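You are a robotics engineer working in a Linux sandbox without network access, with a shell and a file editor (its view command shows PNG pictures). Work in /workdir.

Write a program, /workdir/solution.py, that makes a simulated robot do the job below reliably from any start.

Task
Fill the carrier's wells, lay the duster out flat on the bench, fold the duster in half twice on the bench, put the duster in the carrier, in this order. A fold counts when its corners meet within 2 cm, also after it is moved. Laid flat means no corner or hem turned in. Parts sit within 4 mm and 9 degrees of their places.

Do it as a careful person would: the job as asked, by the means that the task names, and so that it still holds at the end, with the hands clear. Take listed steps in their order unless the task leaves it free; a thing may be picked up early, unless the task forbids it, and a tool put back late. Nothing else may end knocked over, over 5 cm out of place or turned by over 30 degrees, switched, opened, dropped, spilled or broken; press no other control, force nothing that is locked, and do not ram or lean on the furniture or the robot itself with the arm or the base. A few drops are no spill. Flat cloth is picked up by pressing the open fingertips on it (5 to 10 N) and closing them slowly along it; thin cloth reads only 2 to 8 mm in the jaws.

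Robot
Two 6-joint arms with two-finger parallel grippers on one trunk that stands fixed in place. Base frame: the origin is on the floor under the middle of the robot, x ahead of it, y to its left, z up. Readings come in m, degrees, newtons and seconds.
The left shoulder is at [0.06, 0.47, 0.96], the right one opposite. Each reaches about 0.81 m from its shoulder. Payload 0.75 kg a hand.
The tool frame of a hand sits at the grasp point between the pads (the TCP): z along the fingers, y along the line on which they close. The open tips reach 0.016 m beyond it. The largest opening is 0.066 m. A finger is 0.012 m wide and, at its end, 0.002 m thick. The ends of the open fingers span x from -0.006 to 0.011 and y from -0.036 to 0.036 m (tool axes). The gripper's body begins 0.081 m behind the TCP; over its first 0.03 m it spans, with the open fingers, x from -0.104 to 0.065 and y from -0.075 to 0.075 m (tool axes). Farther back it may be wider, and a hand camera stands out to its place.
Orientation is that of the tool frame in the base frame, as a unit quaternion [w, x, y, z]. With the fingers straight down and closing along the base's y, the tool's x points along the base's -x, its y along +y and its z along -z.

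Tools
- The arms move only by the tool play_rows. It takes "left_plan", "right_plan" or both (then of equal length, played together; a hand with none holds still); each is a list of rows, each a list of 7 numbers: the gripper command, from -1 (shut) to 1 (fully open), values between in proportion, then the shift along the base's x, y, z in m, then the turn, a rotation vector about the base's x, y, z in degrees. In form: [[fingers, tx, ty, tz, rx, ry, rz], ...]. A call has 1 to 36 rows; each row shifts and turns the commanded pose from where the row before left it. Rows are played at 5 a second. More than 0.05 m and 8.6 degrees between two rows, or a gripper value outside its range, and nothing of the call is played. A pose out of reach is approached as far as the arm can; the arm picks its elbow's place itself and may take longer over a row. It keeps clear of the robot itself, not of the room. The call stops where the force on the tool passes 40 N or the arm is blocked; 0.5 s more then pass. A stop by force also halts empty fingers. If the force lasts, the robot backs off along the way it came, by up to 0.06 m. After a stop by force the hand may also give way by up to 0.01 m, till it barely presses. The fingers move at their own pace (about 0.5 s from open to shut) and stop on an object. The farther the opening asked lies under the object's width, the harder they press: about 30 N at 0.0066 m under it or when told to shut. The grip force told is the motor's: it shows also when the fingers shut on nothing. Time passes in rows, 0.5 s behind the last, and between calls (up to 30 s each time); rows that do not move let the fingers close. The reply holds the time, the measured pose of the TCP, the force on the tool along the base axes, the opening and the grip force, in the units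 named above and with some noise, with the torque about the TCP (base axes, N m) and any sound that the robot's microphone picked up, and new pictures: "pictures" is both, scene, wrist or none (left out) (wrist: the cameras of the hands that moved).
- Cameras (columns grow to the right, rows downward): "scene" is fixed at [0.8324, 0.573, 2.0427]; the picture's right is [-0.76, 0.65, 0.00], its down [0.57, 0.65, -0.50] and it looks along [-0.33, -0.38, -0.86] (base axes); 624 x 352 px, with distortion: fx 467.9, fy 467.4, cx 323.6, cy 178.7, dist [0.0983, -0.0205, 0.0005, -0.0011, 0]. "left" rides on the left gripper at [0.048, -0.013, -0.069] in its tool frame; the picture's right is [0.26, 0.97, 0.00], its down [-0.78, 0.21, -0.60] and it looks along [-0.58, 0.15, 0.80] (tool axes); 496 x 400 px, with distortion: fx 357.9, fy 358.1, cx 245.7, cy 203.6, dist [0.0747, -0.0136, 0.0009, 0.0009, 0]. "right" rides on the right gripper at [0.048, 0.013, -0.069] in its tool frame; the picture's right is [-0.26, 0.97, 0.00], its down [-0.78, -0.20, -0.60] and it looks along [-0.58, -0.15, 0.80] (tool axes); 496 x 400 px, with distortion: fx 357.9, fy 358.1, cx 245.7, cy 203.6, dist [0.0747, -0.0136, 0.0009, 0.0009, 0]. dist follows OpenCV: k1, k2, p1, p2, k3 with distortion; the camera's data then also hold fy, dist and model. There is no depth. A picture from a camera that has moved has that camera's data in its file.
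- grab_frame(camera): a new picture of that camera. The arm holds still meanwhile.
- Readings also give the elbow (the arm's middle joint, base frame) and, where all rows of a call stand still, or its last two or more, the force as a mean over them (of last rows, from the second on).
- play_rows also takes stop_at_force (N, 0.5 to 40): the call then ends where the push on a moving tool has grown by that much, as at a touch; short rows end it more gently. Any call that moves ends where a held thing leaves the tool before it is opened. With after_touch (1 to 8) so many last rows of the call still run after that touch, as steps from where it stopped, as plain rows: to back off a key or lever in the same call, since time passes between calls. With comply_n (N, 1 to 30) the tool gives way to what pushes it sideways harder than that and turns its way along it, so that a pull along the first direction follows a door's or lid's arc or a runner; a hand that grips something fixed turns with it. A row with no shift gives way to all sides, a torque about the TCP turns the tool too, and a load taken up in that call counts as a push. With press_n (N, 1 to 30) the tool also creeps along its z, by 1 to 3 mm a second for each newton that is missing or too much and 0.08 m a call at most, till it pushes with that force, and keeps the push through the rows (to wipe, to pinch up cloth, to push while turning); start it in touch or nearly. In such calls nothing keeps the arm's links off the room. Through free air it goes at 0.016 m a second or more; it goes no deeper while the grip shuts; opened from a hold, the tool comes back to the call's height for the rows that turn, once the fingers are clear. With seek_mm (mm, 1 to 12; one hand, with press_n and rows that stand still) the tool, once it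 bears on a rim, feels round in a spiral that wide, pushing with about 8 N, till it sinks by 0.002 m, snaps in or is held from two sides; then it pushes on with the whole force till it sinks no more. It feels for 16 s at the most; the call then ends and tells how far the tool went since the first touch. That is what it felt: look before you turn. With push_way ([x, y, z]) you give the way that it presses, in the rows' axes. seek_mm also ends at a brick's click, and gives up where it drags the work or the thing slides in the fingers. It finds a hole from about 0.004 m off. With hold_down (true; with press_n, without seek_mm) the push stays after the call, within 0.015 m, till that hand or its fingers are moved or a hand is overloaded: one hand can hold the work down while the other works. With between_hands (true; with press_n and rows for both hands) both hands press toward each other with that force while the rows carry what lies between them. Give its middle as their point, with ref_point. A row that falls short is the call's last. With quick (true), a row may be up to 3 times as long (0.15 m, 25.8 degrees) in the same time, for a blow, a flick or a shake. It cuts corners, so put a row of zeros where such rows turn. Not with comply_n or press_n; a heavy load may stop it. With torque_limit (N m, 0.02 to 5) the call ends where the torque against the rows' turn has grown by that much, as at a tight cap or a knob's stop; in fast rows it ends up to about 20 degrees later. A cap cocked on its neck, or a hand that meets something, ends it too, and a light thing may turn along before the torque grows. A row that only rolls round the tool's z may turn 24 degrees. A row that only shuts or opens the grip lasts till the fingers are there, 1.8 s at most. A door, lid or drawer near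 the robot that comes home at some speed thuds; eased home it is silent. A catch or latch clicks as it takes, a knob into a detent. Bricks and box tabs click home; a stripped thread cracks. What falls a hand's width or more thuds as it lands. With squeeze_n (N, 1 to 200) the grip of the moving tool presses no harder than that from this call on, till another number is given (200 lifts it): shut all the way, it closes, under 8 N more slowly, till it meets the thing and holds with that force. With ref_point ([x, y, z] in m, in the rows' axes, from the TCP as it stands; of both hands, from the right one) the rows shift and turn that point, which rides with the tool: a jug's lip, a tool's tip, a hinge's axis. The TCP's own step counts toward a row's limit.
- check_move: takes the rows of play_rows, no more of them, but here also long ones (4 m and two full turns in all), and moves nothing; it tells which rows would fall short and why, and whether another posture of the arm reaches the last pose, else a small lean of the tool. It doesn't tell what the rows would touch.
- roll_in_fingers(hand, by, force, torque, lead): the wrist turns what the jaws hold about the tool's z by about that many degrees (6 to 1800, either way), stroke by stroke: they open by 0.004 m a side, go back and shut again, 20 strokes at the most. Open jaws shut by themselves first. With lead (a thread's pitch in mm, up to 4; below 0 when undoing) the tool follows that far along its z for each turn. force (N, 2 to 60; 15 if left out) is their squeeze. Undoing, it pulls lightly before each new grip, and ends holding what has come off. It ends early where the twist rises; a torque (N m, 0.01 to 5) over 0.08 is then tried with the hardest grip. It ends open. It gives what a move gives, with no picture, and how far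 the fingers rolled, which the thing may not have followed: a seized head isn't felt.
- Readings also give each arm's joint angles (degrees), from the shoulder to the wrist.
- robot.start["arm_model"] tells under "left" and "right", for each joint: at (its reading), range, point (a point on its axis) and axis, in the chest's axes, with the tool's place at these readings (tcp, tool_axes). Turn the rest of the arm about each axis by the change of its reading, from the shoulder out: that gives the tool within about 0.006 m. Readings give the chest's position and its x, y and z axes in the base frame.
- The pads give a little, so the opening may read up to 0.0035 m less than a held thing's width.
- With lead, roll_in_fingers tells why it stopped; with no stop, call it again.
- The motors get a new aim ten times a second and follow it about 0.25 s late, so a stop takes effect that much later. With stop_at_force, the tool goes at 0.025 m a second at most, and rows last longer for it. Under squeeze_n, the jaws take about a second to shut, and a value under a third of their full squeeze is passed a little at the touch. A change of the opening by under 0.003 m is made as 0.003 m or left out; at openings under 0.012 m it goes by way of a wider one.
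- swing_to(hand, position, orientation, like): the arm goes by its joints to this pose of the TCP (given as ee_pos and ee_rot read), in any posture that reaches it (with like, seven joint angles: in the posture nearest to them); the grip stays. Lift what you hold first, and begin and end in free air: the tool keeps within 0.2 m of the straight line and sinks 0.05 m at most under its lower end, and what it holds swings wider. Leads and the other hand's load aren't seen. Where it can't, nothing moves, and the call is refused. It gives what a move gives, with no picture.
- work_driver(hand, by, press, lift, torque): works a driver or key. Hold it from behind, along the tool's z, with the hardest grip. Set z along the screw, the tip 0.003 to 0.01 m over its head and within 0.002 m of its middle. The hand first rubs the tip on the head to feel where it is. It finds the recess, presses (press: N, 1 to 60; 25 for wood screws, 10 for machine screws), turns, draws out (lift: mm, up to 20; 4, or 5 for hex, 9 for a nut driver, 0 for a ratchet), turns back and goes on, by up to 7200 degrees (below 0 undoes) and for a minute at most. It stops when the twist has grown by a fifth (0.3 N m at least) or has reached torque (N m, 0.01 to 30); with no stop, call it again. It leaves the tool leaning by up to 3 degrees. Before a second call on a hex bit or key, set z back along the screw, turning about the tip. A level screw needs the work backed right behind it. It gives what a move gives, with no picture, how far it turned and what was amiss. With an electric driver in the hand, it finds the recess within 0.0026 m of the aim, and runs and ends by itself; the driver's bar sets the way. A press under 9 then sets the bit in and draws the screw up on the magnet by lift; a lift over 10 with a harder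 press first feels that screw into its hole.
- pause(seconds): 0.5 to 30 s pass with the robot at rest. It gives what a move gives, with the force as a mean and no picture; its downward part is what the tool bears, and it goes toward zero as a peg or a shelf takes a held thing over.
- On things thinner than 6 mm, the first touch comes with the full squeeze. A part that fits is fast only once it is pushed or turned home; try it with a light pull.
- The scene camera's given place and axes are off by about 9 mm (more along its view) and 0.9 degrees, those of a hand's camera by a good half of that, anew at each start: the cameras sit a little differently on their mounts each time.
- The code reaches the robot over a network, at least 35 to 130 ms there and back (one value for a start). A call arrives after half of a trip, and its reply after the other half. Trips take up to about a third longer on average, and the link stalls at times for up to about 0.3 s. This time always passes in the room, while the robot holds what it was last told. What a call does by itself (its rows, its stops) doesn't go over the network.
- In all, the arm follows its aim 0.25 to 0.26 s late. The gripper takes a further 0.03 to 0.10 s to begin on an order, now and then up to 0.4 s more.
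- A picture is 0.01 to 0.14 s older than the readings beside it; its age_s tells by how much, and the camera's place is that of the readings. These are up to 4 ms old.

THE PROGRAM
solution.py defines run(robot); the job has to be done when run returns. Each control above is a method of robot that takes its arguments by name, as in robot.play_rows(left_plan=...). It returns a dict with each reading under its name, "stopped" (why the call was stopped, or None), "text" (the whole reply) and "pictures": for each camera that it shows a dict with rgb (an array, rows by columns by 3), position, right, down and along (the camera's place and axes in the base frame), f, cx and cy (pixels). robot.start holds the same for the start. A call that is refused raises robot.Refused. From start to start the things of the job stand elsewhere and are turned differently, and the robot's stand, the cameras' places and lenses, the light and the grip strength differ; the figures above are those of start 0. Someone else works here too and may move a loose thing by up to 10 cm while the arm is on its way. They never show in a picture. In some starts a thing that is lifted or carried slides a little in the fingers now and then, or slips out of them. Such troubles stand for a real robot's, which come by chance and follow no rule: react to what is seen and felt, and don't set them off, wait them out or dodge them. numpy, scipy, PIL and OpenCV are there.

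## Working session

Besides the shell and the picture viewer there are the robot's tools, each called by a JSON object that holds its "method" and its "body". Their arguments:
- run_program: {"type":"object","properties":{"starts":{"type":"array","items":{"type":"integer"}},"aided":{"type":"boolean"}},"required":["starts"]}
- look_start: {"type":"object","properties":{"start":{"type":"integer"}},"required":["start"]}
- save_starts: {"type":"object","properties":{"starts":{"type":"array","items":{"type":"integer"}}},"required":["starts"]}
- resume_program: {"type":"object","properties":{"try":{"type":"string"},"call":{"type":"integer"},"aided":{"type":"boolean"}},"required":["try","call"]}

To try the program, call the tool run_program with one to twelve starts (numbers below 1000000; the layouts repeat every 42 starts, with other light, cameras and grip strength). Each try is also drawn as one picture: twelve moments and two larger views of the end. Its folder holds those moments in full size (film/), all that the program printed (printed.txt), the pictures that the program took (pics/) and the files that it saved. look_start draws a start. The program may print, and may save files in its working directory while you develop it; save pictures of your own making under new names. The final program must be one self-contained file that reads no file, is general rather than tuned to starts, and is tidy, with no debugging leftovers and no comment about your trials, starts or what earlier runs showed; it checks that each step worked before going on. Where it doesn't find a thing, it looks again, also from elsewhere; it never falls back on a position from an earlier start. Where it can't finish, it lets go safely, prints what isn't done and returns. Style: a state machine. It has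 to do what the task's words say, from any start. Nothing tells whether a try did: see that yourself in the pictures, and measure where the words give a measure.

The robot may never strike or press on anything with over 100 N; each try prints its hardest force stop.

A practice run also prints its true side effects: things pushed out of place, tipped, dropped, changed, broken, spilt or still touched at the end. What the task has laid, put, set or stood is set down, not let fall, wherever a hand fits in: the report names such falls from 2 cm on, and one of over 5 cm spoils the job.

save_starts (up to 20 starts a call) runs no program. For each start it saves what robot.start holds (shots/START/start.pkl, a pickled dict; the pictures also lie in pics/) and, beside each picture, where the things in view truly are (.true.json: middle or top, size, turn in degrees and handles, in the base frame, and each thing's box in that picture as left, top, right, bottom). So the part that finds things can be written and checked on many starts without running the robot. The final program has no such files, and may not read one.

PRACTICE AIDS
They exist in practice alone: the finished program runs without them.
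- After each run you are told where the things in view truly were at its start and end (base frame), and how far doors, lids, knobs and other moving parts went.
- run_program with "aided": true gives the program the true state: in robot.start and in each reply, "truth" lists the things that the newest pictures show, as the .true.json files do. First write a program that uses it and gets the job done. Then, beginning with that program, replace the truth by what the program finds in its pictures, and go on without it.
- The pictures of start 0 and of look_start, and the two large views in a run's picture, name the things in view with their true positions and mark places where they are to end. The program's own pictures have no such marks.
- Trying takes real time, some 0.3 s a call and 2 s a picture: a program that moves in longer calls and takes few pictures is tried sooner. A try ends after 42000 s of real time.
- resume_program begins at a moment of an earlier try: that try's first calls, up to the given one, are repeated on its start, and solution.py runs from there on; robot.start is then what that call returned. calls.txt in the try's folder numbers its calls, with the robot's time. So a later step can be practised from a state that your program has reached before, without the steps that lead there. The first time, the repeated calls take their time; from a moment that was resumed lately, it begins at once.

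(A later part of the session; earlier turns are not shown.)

View /workdir/dev/v.png

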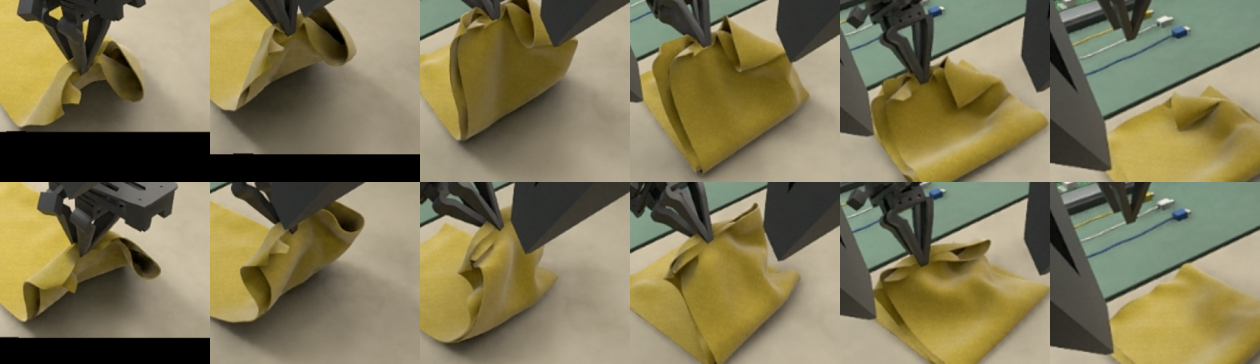

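```bash
cd /workdir/dev; cat x_f2.py; cat g.sh; cat ck/variant; wc -l *.py | tail -80 | sort -n | tail -12
```

```text
from devjob import *
def fold2(job,legs,hold=0.07,style=TWO_PLY,offs=(-0.001,-0.003,-0.0007,0.004),speed=0.1,target=None):
    """legs: (distance from the right end, or if negative from the left; height; lean; yaw; aside); None: look"""
    h=job.hands; rig=job.rig; corners=job.outline.corners(); arm=h.left; along=unit(corners[3]-corners[0]); ahead=np.cross(along,UP); R=h.right
    left=corners[3]+((target or hold-0.004)+offs[0])*ahead-offs[1]*along; right=corners[0]+(hold+offs[2])*ahead+offs[3]*along; n=length(left-right)
    tool=over_hem(arm,right,along,h.solids,style); h.pinch(arm,tool,along,style); h.holds[arm]=edge_hold(tool,along); first=True
    def see():
        p=at_height(arm.tip,BENCH+0.04)+0.02*ahead-0.02*along; v=rig.look(R); q=v.pixels(p).ravel(); k=length(p-v.eye)/0.3
        cv2.imwrite('g%04dc.png'%rig.robot.n,np.uint8(np.clip(cv2.warpAffine(v.rgb,np.array([[k,0,150-k*q[0]],[0,k,130-k*q[1]]]),(300,260)),0,255))[::-1,::-1,::-1])
    for group in legs:
        T=[aloft(arm,(right if d>0 else left)+d*along+UP*z+a*ahead,spin(yaw)@tilted(hand(bearing(along)-90),along,lean)) for d,z,lean,yaw,a in ((*g,0,0)[:5] for g in group)]
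        h.carry({arm:T},0.05 if group is legs[-1] else speed)
        if first: rig.move({R:viewpoint(R,right+0.2*along+0.05*UP,0.46,0,25,floor=BENCH+0.15,spot=(0,-0.2))},speed=0.3); first=False
        if group is not legs[-1]: see()
    h.stroke({arm:along}); see(); stack(rig,'end')
cd /workdir; for d in $(ls -dtr runs/*_start* | tail -$1); do grep -hE "PINCH|STACK" $d/log.txt | sed -E 's/.* w ([0-9.]+).*/w \1/; s/ +/ /g' | tr '\n' ' '; echo; done; python3 - $1 <<'P'
import cv2,glob,numpy as np,os,sys
rows=[]
for d in sorted(glob.glob('runs/*_start*'),key=os.path.getmtime)[-int(sys.argv[1]):]:
    ims=[cv2.imread(f) for f in sorted(glob.glob(d+'/g*c.png'))]
    rows.append(np.hstack([cv2.resize(np.uint8(255*(i/255)**0.75),(210,182),interpolation=cv2.INTER_AREA) for i in ims]))
w=max(r.shape[1] for r in rows)
cv2.imwrite('dev/v.png',np.hstack(rows) if w==210 else np.vstack([np.pad(r,((0,0),(0,w-r.shape[1]),(0,0))) for r in rows]))
P
    41 t9.py
    47 x_pin.py
    49 t4.py
    51 t17.py
    53 t8.py
    62 x_pack.py
    66 x_cloth.py
    76 x_cloth_old.py
    84 rings.py
    92 x_fold.py
   251 g_job.py
  4490 totalcat: ck/variant: No such file or directory
```

```bash
cd /workdir/dev; grep -n "def \|^class " e_cloth.py; 
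```

```text
10:def yellowness(view):
20:def straight(points):
26:def crossing(first, second):
34:class Outline:
37:    def __init__(self, middle, half, step=0.002, height=BENCH + 0.003):
46:    def add(self, view):
63:    def area(self):
67:    def middle(self):
70:    def read(self, raster, points):
73:    def depth(self, points):
77:    def unseen(self):
85:    def tips(self, reach=0.03):
91:        def at(distances):
104:    def sharpened(self, tip):
116:    def roughness(self, tip):
123:    def bulge(self, first, second):
129:    def offset(self, point, inward, half=0.008):
139:    def top_hem(self, point, inward, half=0.012):
148:    def spread(self, corner, first, second):
157:    def corners(self):
169:    def folds(self, allowance=0.0):
186:def overhead(arm, point, distance, yaw=0.0):
198:def onlooker(rig, point):
205:def survey(rig, expected):
220:def close_look(rig, arm, point):
226:def corner_spread(rig, corners, index):
235:def find_duster(rig, carrier, expected):
270:def edge_hold(tool, inward):
274:def yaw_of(arm):
280:def easiest(arm, tools, suits=lambda tool: True, easy=0.93):
288:def has_room(tool, opening, solids):
295:def aloft(arm, point, rotation, easy=0.93):
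302:def tilted(rotation, toward, degrees):
307:def raised(arm, height):
312:def clear_of_bench(arm, height=0.12):
319:def hand_solid(tool, margin):
324:def over_hem(arm, point, inward, solids, style, freedom=20):
335:def pinching(tool, inward, style, width):
341:def scooping(point, inward, tilt, width):
346:def sawing(arm, point, inward, solids):
357:def over_corner(arm, tip, other, solids):
370:def lane(carrier, *least):
377:class ClothHands:
380:    def __init__(self, rig):
385:    def press_on(self, arm, tool, opening, force):
397:    def slide(self, arm, tools, opening):
409:    def pinch(self, arm, tool, inward, style):
429:    def carry(self, goals, speed=0.2):
445:    def stroke(self, ways):
457:    def release(self):
461:    def put_down(self):
477:    def dragging(self, tip, goal, inward):
485:    def overhang(self, points):
489:    def standing_on(self, outline, near):
502:    def draw_in(self, outline):
508:    def fetch(self, outline):
518:    def trail_out(self, arm):
529:    def take_corner(self, arm, tip, other, solids):
546:    def take_hem(self, first, second):
554:    def whole_hem(self):
558:    def hem_poses(self, frame, span, legs):
568:    def carry_hem(self, frame, span, legs, speed=0.2):
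571:    def put_hem(self, frame, span):
577:    def hang_up(self):
592:    def draw_over_edge(self, frame, span):
601:    def lay_away(self, span):
616:    def swing_out(self, span):
633:    def lower_corner(self, arm, expected, inward):
641:    def lower_hem(self, frame):
656:    def fold_square(self):
667:    def edge_point(self, arm, corner, along, inward, distance):
677:    def take_edge(self, arm, point, inward):
691:    def carry_edge(self, arm, origin, inward, legs, speed=0.1):
698:    def strip_at_hand(self, corners):
705:    def shift_strip(self, corners):
713:    def fold_strip(self, corners):
728:    def shift_packet(self, arm, corners, goal):
736:    def loading_place(self):
746:    def crease_at_hand(self, corners):
751:    def take_crease(self, point, inward):
768:    def stow_packet(self, corners):
773:        def poses(width, legs):
785:class Opener:
788:    def __init__(self, hands):
792:    def begin(self, folded=False):
798:    def doubts(self, outline, tips):
808:    def choose(self, outline):
814:        def taking(arm, tip, other, *more):
839:    def step(self, outline):
```

```bash
cd /workdir/dev; sed -n 1,376p e_cloth.py
```

```text
from c_parts import *


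# ---------------------------------------------------------------- seeing the duster

SIDE = 0.335        # of the square duster
STEP = 0.008        # the least change of shade in a millimetre that marks a hem


def yellowness(view):
    """Above zero where the picture shows the duster's colour."""
    red, green, blue = np.moveaxis(blur(view.rgb, 0.7), -1, 0)
    hue = np.minimum(green - 0.62 * red, 1.08 * red - green) / (green + 12)
    strength = (green - blue) / (green + 20)
    pale = view.clear & (strength < 0.27) & (hue > 0) & (green > 90)
    bench = np.percentile(strength[pale], 70) if pale.sum() > 500 else 0.17
    return np.minimum(strength - bench - 0.13, 2 * hue)


def straight(points):
    """The line on the bench (a x + b y + c = 0) that fits these points."""
    dx, dy, x, y = cv2.fitLine(np.float32(points[:, :2] * 1000), cv2.DIST_HUBER, 3, 1e-2, 1e-3).ravel()
    return np.array([-dy, dx, (dy * x - dx * y) / 1000])


def crossing(first, second):
    x, y, w = np.cross(first, second)
    return np.array([x / (w or 1e-9), y / (w or 1e-9), BENCH])


Tip = collections.namedtuple("Tip", "point inward angle index")


class Outline:
    """The duster from straight above, pieced together from views."""

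    def __init__(self, middle, half, step=0.002, height=BENCH + 0.003):
        self.grid, self.height = Grid(middle[:2] - half, middle[:2] + half, step), height
        self.colour = np.full(self.grid.shape, -0.2, np.float32)
        self.shade, self.creases = np.zeros((2, *self.grid.shape), np.float32)
        self.known = np.zeros(self.grid.shape, bool)
        self.mask = self.known.copy()
        self.field = np.full(self.grid.shape, -1.0)
        self.rim = np.zeros((0, 3))

    def add(self, view):
        colour, seen = self.grid.unwarp(view, yellowness(view), self.height)
        shade = self.grid.unwarp(view, np.log(blur(view.rgb[..., 0], 1.5) + 10), self.height)[0]
        fresh = seen & ~self.known
        self.colour[fresh], self.shade[fresh], self.known = colour[fresh], shade[fresh], self.known | seen
        self.creases[fresh] = np.hypot(*np.gradient(shade, self.grid.step))[fresh]
        patches, count = ndimage.label(ndimage.binary_opening(self.colour > 0))
        if count:
            disc = cv2.getStructuringElement(cv2.MORPH_ELLIPSE, (int(0.018 / self.grid.step) | 1,) * 2)
            largest = np.uint8(patches == np.bincount(patches.ravel())[1:].argmax() + 1)
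            self.mask = ndimage.binary_fill_holes(cv2.morphologyEx(largest, cv2.MORPH_CLOSE, disc))
            self.field = ndimage.distance_transform_edt(self.mask) - ndimage.distance_transform_edt(~self.mask)
            contour = max(cv2.findContours(np.uint8(self.mask), cv2.RETR_EXTERNAL, cv2.CHAIN_APPROX_NONE)[0], key=len)
            self.rim = np.c_[self.grid.place(contour[:, 0, ::-1]), np.full(len(contour), BENCH)]
        return self

    @property
    def area(self):
        return self.mask.sum() * self.grid.step ** 2

    @property
    def middle(self):
        return at_height(self.grid.place(np.argwhere(self.mask).mean(0)), BENCH)

    def read(self, raster, points):
        return sample(raster, self.grid.cells(np.atleast_2d(points))[..., ::-1])

    def depth(self, points):
        """How far inside the outline these points lie."""
        return self.read(self.field, points) * self.grid.step

    def unseen(self):
        """The middle of the longest stretch where the duster runs out of the views, or None."""
        edges, count = ndimage.label(self.mask & ndimage.binary_dilation(~self.known, iterations=2), np.ones((3, 3)))
        if not count:
            return None
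        cells = np.argwhere(edges == np.bincount(edges.ravel())[1:].argmax() + 1)
        return at_height(self.grid.place(cells.mean(0)), BENCH)

    def tips(self, reach=0.03):
        """The corners of the outline."""
        if len(self.rim) * self.grid.step < 4 * reach:
            return []
        along = np.r_[0, np.cumsum(length(np.diff(self.rim, axis=0, append=self.rim[:1])))]

        def at(distances):
            return np.stack([np.interp(distances, along[:-1], c, period=along[-1]) for c in self.rim.T], -1)
        back, ahead = unit(at(along[:-1] - reach) - self.rim), unit(at(along[:-1] + reach) - self.rim)
        angles = np.degrees(np.arccos(np.clip((back * ahead).sum(1), -1, 1)))
        inward = unit(back + ahead)
        window = int(1.5 * reach / self.grid.step) | 1
        hidden = self.read(np.float32(ndimage.binary_dilation(~self.known, iterations=2, border_value=1)), self.rim)
        hidden = ndimage.maximum_filter1d(hidden, window, mode="wrap") > 0
        angles[hidden | (self.depth(self.rim + inward * reach / 3) < 0)] = 180
        angles += np.linspace(0, 1e-3, len(angles))     # breaks ties
        sharpest = ndimage.minimum_filter1d(angles, window, mode="wrap")
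        return [Tip(self.rim[i], inward[i], angles[i], i) for i in np.flatnonzero((angles == sharpest) & (angles < 135))]

    def sharpened(self, tip):
        """The tip where its two flanks meet, if they are straight enough for that."""
        for first, last in ((0.014, 0.07), (0.007, 0.04)):
            offsets = np.arange(first / self.grid.step, last / self.grid.step).astype(int)
            flanks = [self.rim[(tip.index + side * offsets) % len(self.rim)] for side in (1, -1)]
            lines = [straight(flank) for flank in flanks]
            point, bent = crossing(*lines), max((flank[:, :2] @ line[:2]).std() for flank, line in zip(flanks, lines))
            if length(point - tip.point) < 0.85 * first and bent < 0.0012:
                back, ahead = (unit(flank.mean(0) - point) for flank in flanks)
                return Tip(point, unit(back + ahead), np.degrees(np.arccos(back @ ahead)), tip.index)
        return tip

    def roughness(self, tip):
        """How creased the cloth looks behind a tip."""
        points = np.array([tip.point + distance * way(bearing(tip.inward) + angle)
                           for distance in np.arange(0.012, 0.06, 0.003) for angle in range(-40, 41, 5)])
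        points = points[self.depth(points) > 0.007]
        return self.read(self.creases, points).mean() if len(points) else np.inf

    def bulge(self, first, second):
        """How far the outline between two tips strays from the straight line."""
        rim = np.roll(self.rim, -first.index, 0) - first.point
        offsets, split = abs(rim @ np.cross(UP, unit(second.point - first.point))), second.index - first.index
        return min(offsets[:split].max(), offsets[split:].max())

    def offset(self, point, inward, half=0.008):
        """How far inward of a point the duster begins, along a short stretch of its edge; NaN if that is not seen."""
        offsets, found = np.arange(-0.05, 0.05, 0.0005), []
        for aside in np.arange(-half, half, 0.002):
            line = point + aside * np.cross(UP, inward) + offsets[:, None] * inward
            entry = (self.depth(line) > 0).argmax()
            if entry >= 6 and self.read(np.float32(self.known), line[entry - 6]) > 0.99:
                found.append(offsets[entry])
        return np.median(found) if len(found) > 2 else np.nan

    def top_hem(self, point, inward, half=0.012):
        """How far inward of a point the innermost hem runs. It shows as a sharp step in the shade."""
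        offsets = np.arange(-0.015, 0.05, 0.001)
        fan = point + np.arange(-half, half, 0.001)[:, None, None] * np.cross(UP, inward) + offsets[:, None] * inward
        entries = (self.depth(fan) > 0).argmax(1)[:, None]
        shade = np.take_along_axis(self.read(self.shade, fan), np.clip(np.arange(len(offsets)), entries + 3, len(offsets) - 1), 1)
        sharp, smooth = (abs(ndimage.gaussian_filter(shade, (3, width), (0, 1))) for width in (0.7, 3))
        return np.median(np.where(sharp - smooth > STEP, offsets - 0.001, offsets[entries]).max(1))

    def spread(self, corner, first, second):
        """How far apart the corners of the layers are seen to lie, where sides of these directions meet."""
        top = corner + self.top_hem(corner + 0.033 * first, second) * second + self.top_hem(corner + 0.033 * second, first) * first
        blunt = self.top_hem(top, unit(first + second), 0.005) - 0.0025
        top = top + unit(first + second) * (blunt if 0.002 < blunt < 0.016 else 0)      # its tip may be tucked under
        rim = np.vstack([top, self.rim[length(self.rim - corner) < 0.05]])
        points = rim[[0, (rim @ (first + 0.4 * second)).argmin(), (rim @ (second + 0.4 * first)).argmin()]]
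        return length(points[:, None] - points).max()

    def corners(self):
        """Where the four sides, taken as straight, meet: near right, far right, far left, near left."""
        corners = np.c_[cv2.boxPoints(cv2.minAreaRect(np.float32(self.rim[:, :2]))), np.full(4, BENCH)]
        corners = corners[np.argsort([bearing(corner - corners.mean(0)) for corner in corners])]
        corners = np.roll(corners, -np.argmax(unit(np.roll(corners, -1, 0) - corners)[:, 0]), 0)
        lines = []
        for first, second in zip(corners, np.roll(corners, -1, 0)):
            inward = np.cross(UP, unit(second - first))
            fan = np.linspace(first, second, 30)[4:-4, None] + np.arange(-0.005, 0.1, 0.0005)[:, None] * inward
            lines.append(straight(fan[np.arange(len(fan)), (self.depth(fan) > 0).argmax(1)]))
        return np.array([crossing(lines[i - 1], lines[i]) for i in range(4)])

    def folds(self, allowance=0.0):
        """0, 1 or 2 where this is the outline of the duster flat, or neatly folded so often; else None."""
        if self.area < SIDE ** 2 / 5:
            return None
        corners = self.corners()
        sides = length(corners - np.roll(corners, -1, 0))
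        strays = self.depth(np.linspace(corners, np.roll(corners, -1, 0), 40)[2:-2])
        print('   SHAPE area %.4f sides' % self.area, (sides * 1e3).round(), 'corners', (self.depth(corners) * 1e3).round(), 'strays', (strays.min(0) * 1e3).round(), (strays.max(0) * 1e3).round(), 'at', corners[0, :2])  # DEV
        if self.depth(corners).min() < -0.012 - allowance or abs(strays).max() > 0.011 + allowance:
            return None
        for folds, shares, most in ((0, (1, 1), 0.012), (1, (0.5, 1), 0.009), (2, (0.5, 0.5), 0.009)):
            excess = sides - SIDE * np.tile(shares, 2)
            if excess.min() > -0.014 - allowance / 2 and excess.max() < most + allowance / 2:
                return folds
        return None


def overhead(arm, point, distance, yaw=0.0):
    """A pose that shows a point from as steeply above as the arm can reach."""
    toward, best = arm.toward(point), None
    for spot, lean in itertools.product((-0.15, -0.3), range(-25, 45, 5)):
        tool = arm.aiming(hand(toward + yaw, lean, toward), point, distance, (0.0, spot))
        steepness = unit(apply(tool, arm.mount[:3, 3]) - point)[2] + 0.1 * spot
        if (best is None or steepness > best[0]) and tool[2, 3] > BENCH + 0.09 and arm.stretch(tool) < 0.95 \
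                and arm.reaches(tool):
            best = steepness, tool
    return viewpoint(arm, point, distance) if best is None else best[1]


def onlooker(rig, point):
    """The arm that is to look at a point. The other one gets out of its way."""
    arm = rig.left if point[1] > -0.08 else rig.right
    park(rig, rig.other(arm))
    return arm


def survey(rig, expected):
    """Look until the whole outline of the duster has been seen. Returns None if it is not there."""
    arm, outline, aim = onlooker(rig, expected), Outline(expected, 0.55), expected
    for sway in (0, 0, 0, 15, -15, 0):
        rig.move({arm: [clear_of_bench(arm), overhead(arm, aim, 0.46, sway)]}, speed=0.3, grips={arm: 1})
        outline.add(rig.look(arm))
        if outline.area < 0.002:
            return None
        edge = outline.unseen()
        if edge is None:
            break
        aim = edge + 0.04 * unit(edge - outline.middle)
    return outline


def close_look(rig, arm, point):
    """The outline round a point, from just above it."""
    rig.move({arm: [clear_of_bench(arm), overhead(arm, point, 0.24)]}, speed=0.25, grips={arm: 1})
    return Outline(point, 0.09, 0.001).add(rig.look(arm))


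def corner_spread(rig, corners, index):
    """From close by: how far apart the layers lie at one corner of the folded duster."""
    corner, arm = corners[index], onlooker(rig, corners.mean(0))
    first, second = unit(corners[[index - 1, index - 3]] - corner)
    outline = close_look(rig, arm, corner + 0.02 * (first + second))
    draw(rig, outline, 'spread', [corner]); print('   SPREAD %d %.0f' % (index, 1e3 * outline.spread(corner, first, second)))  # DEV
    return outline.spread(corner, first, second)


def find_duster(rig, carrier, expected):
    """The duster's outline: looked for where it is expected, then from the scene camera, then along the bench."""
    outline = None if expected is None else survey(rig, expected)
    if outline is None:
        park(rig, *rig.arms)
        rough = Outline(carrier[:3, 3], 0.9, 0.004).add(rig.look_scene())
        spots = [rough.middle] if rough.area > 0.005 else []
        for spot in spots + list(apply(carrier, [(0.05, 0.4, 0), (0.05, 0.1, 0), (0.3, 0.4, 0), (0.05, 0.65, 0)])):
            outline = outline or survey(rig, spot)
    if outline is None:
        raise Setback("the duster is not found")
    return outline


# ---------------------------------------------------------------- taking hold of the duster

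DOWN = [0, 0, -1]
GAPE = 0.036        # the opening for letting go
LIP = 0.008         # between a hem and the fingertip that stands on the bench beside it
MARGIN = 0.008      # between a corner's hold and the hem that it carries
SCOOP = 0.028       # how far a finger goes under the folded duster's crease
NEAREST = 0.252     # the least x at which a hand on the bench keeps clear of the robot's stand
HELD = 0.0008       # least opening of fingers that hold cloth
TIGHT = 0.0055      # above this opening the fingers are stuck on a fold, and the layers within it are loose

# A way to pinch: the opening, how closely the hand follows the inner finger, and by how many degrees it tilts onto
# the outer finger.
Pinch = collections.namedtuple("Pinch", "opening follow tilt")
ONE_PLY, TWO_PLY = Pinch(0.036, 0.7, 3.2), Pinch(0.056, 1.0, 3.2)

# Where a hold was taken, the bearings (from the hand's yaw) of the hem that it carries and of the way out of the
# cloth, and how much of that hem's length it takes up.
Hold = collections.namedtuple("Hold", "tool hem outward inset", defaults=(0.0, 90.0, 0.034))


def edge_hold(tool, inward):
    return Hold(tool, outward=bearing(-inward) - bearing(tool[:3, 1]) + 90)


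def yaw_of(arm):
    """The hand's yaw, were it stood upright."""
    axis = np.cross(arm.tool[:3, 2], -UP)
    return bearing(turn(unit(axis) * np.arccos(-arm.tool[2, 2])) @ arm.tool[:3, 1]) - 90


def easiest(arm, tools, suits=lambda tool: True, easy=0.93):
    """The first pose well within reach, else the least stretched one within reach at all, else None."""
    for tool in sorted(tools, key=lambda tool: max(arm.stretch(tool), easy)):
        if arm.stretch(tool) < 0.965 and suits(tool) and arm.reaches(tool):
            return tool
    return None


def has_room(tool, opening, solids):
    """Whether a hand with its fingertips near the bench keeps clear of the robot's stand and of the solids."""
    points = apply(tool, hand_points(opening))
    points[:, 2] = np.maximum(points[:, 2], BENCH + 0.005)
    return min(tool[0, 3], backed(tool, 0.12)[0, 3]) > NEAREST and clearance(points, solids) > 0.003


def aloft(arm, point, rotation, easy=0.93):
    """A pose with the fingertips at a point, leaning out of a rotation as far as the reach needs, or None."""
    most = 43 + 400 * np.clip(point[2] - BENCH - 0.02, 0, 0.1)
    tools = [holding(tilted(rotation, way(arm.toward(point)), lean), point) for lean in (*np.arange(0, most, 2.5), -10, -20, -30)]
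    return easiest(arm, tools, lambda tool: tool[2, 2] < -np.cos(np.radians(most)), easy)


def tilted(rotation, toward, degrees):
    """The rotation with the fingertips pointing that much farther along a level direction."""
    return turn(np.cross(toward, UP) * np.radians(degrees)) @ rotation


def raised(arm, height):
    tool = aloft(arm, arm.tip + UP * height, arm.tool[:3, :3])
    return backed(arm.tool, height) if tool is None else tool


def clear_of_bench(arm, height=0.12):
    if arm.tip[2] > BENCH + height:
        return arm.tool
    tool = aloft(arm, at_height(arm.tip, BENCH + height), hand(yaw_of(arm)))
    return backed(arm.tool, height) if tool is None else tool


def hand_solid(tool, margin):
    """The gripper's body as an obstacle for the other hand."""
    return tool @ pose(position=(-0.02, 0, -0.25)), np.array([0.085, 0.075, 0.11]), margin


def over_hem(arm, point, inward, solids, style, freedom=20):
    """A pose with one fingertip on the cloth and the other on the bench beside the hem, or None."""
    toward, tools = arm.toward(point), []
    for change, lean in itertools.product(sorted(range(-freedom, freedom + 1, 10), key=abs), (*range(0, 46, 5), -15)):
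        closing = way(bearing(inward) + change)
        rotation = tilted(hand(toward + wrap(bearing(closing) + 90 - toward, 180), lean), closing, style.tilt)
        tools.append(holding(rotation, point + (style.opening / 2 - LIP) * closing))
    return easiest(arm, tools, lambda tool: has_room(tool, style.opening, solids)
                   and arm.reaches(pinching(tool, inward, style, 0.01)))


def pinching(tool, inward, style, width):
    """The pose of a hand that began its pinch at this one, when its fingers have come to that width."""
    closing = np.sign(tool[:3, 1] @ inward) * unit(at_height(tool[:3, 1], 0))
    return shifted(tool, style.follow * (style.opening - width) / 2 * closing)


def scooping(point, inward, tilt, width):
    """The pose of a hand that tilts onto its outer finger, with that finger's tip at a point."""
    return holding(hand(bearing(inward) - 90, tilt, bearing(inward)), point, TIP - (0, width / 2, 0))


def sawing(arm, point, inward, solids):
    """Poses that work a fingertip under the crease at a point, or None. It saws along the crease so as to drag no cloth in."""
    sways = 0.012 * np.r_[0, np.tile([1, 0, -1, 0], 5)]
    points = point + np.outer(np.linspace(-0.02, SCOOP, len(sways)), inward) + np.outer(sways, np.cross(inward, UP))
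    for change, first in itertools.product((0, -8, 8, -16), (36, 39, 42, 45, 33)):
        tools = [scooping(at, way(bearing(inward) + change), tilt, OPENING) for at, tilt in zip(points, np.linspace(first, first + 8, len(points)))]
        if has_room(tools[0], OPENING, solids) and arm.reaches(tools[0]) and easiest(arm, tools[-1:]) is not None:
            return tools
    return None


def over_corner(arm, tip, other, solids):
    """A pose for pinching a tip, its way into the cloth, and the way of the hem that runs toward another point.

    The fingers close along that hem if the arm can reach so, else across it."""
    side = np.sign(np.cross(tip.inward, other - tip.point)[2]) or 1.0
    along = way(bearing(tip.inward) + side * min(tip.angle, 100) / 2)
    across = side * np.cross(along, UP)
    tool = over_hem(arm, tip.point + MARGIN * across, along, solids, ONE_PLY)
    if tool is not None:
        return tool, along, along
    return over_hem(arm, tip.point + 0.018 * along, across, solids, ONE_PLY, 30), across, along


def lane(carrier, *least):
    """A frame for the work between the carrier and the bench's left end; the duster's near right corner is to lie at its origin."""
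    frame = holding(spin(min(bearing(carrier[:3, 0]), 0.0)), apply(carrier, (0.215, 0.228, 0)), np.array([SIDE, 0, 0]))
    least = np.minimum(least, (np.inf, apply(carrier, (-0.1, 0.345, 0))[1]))
    return shifted(frame, frame[:3, :2] @ np.maximum(least - frame[:2, 3], 0))
```

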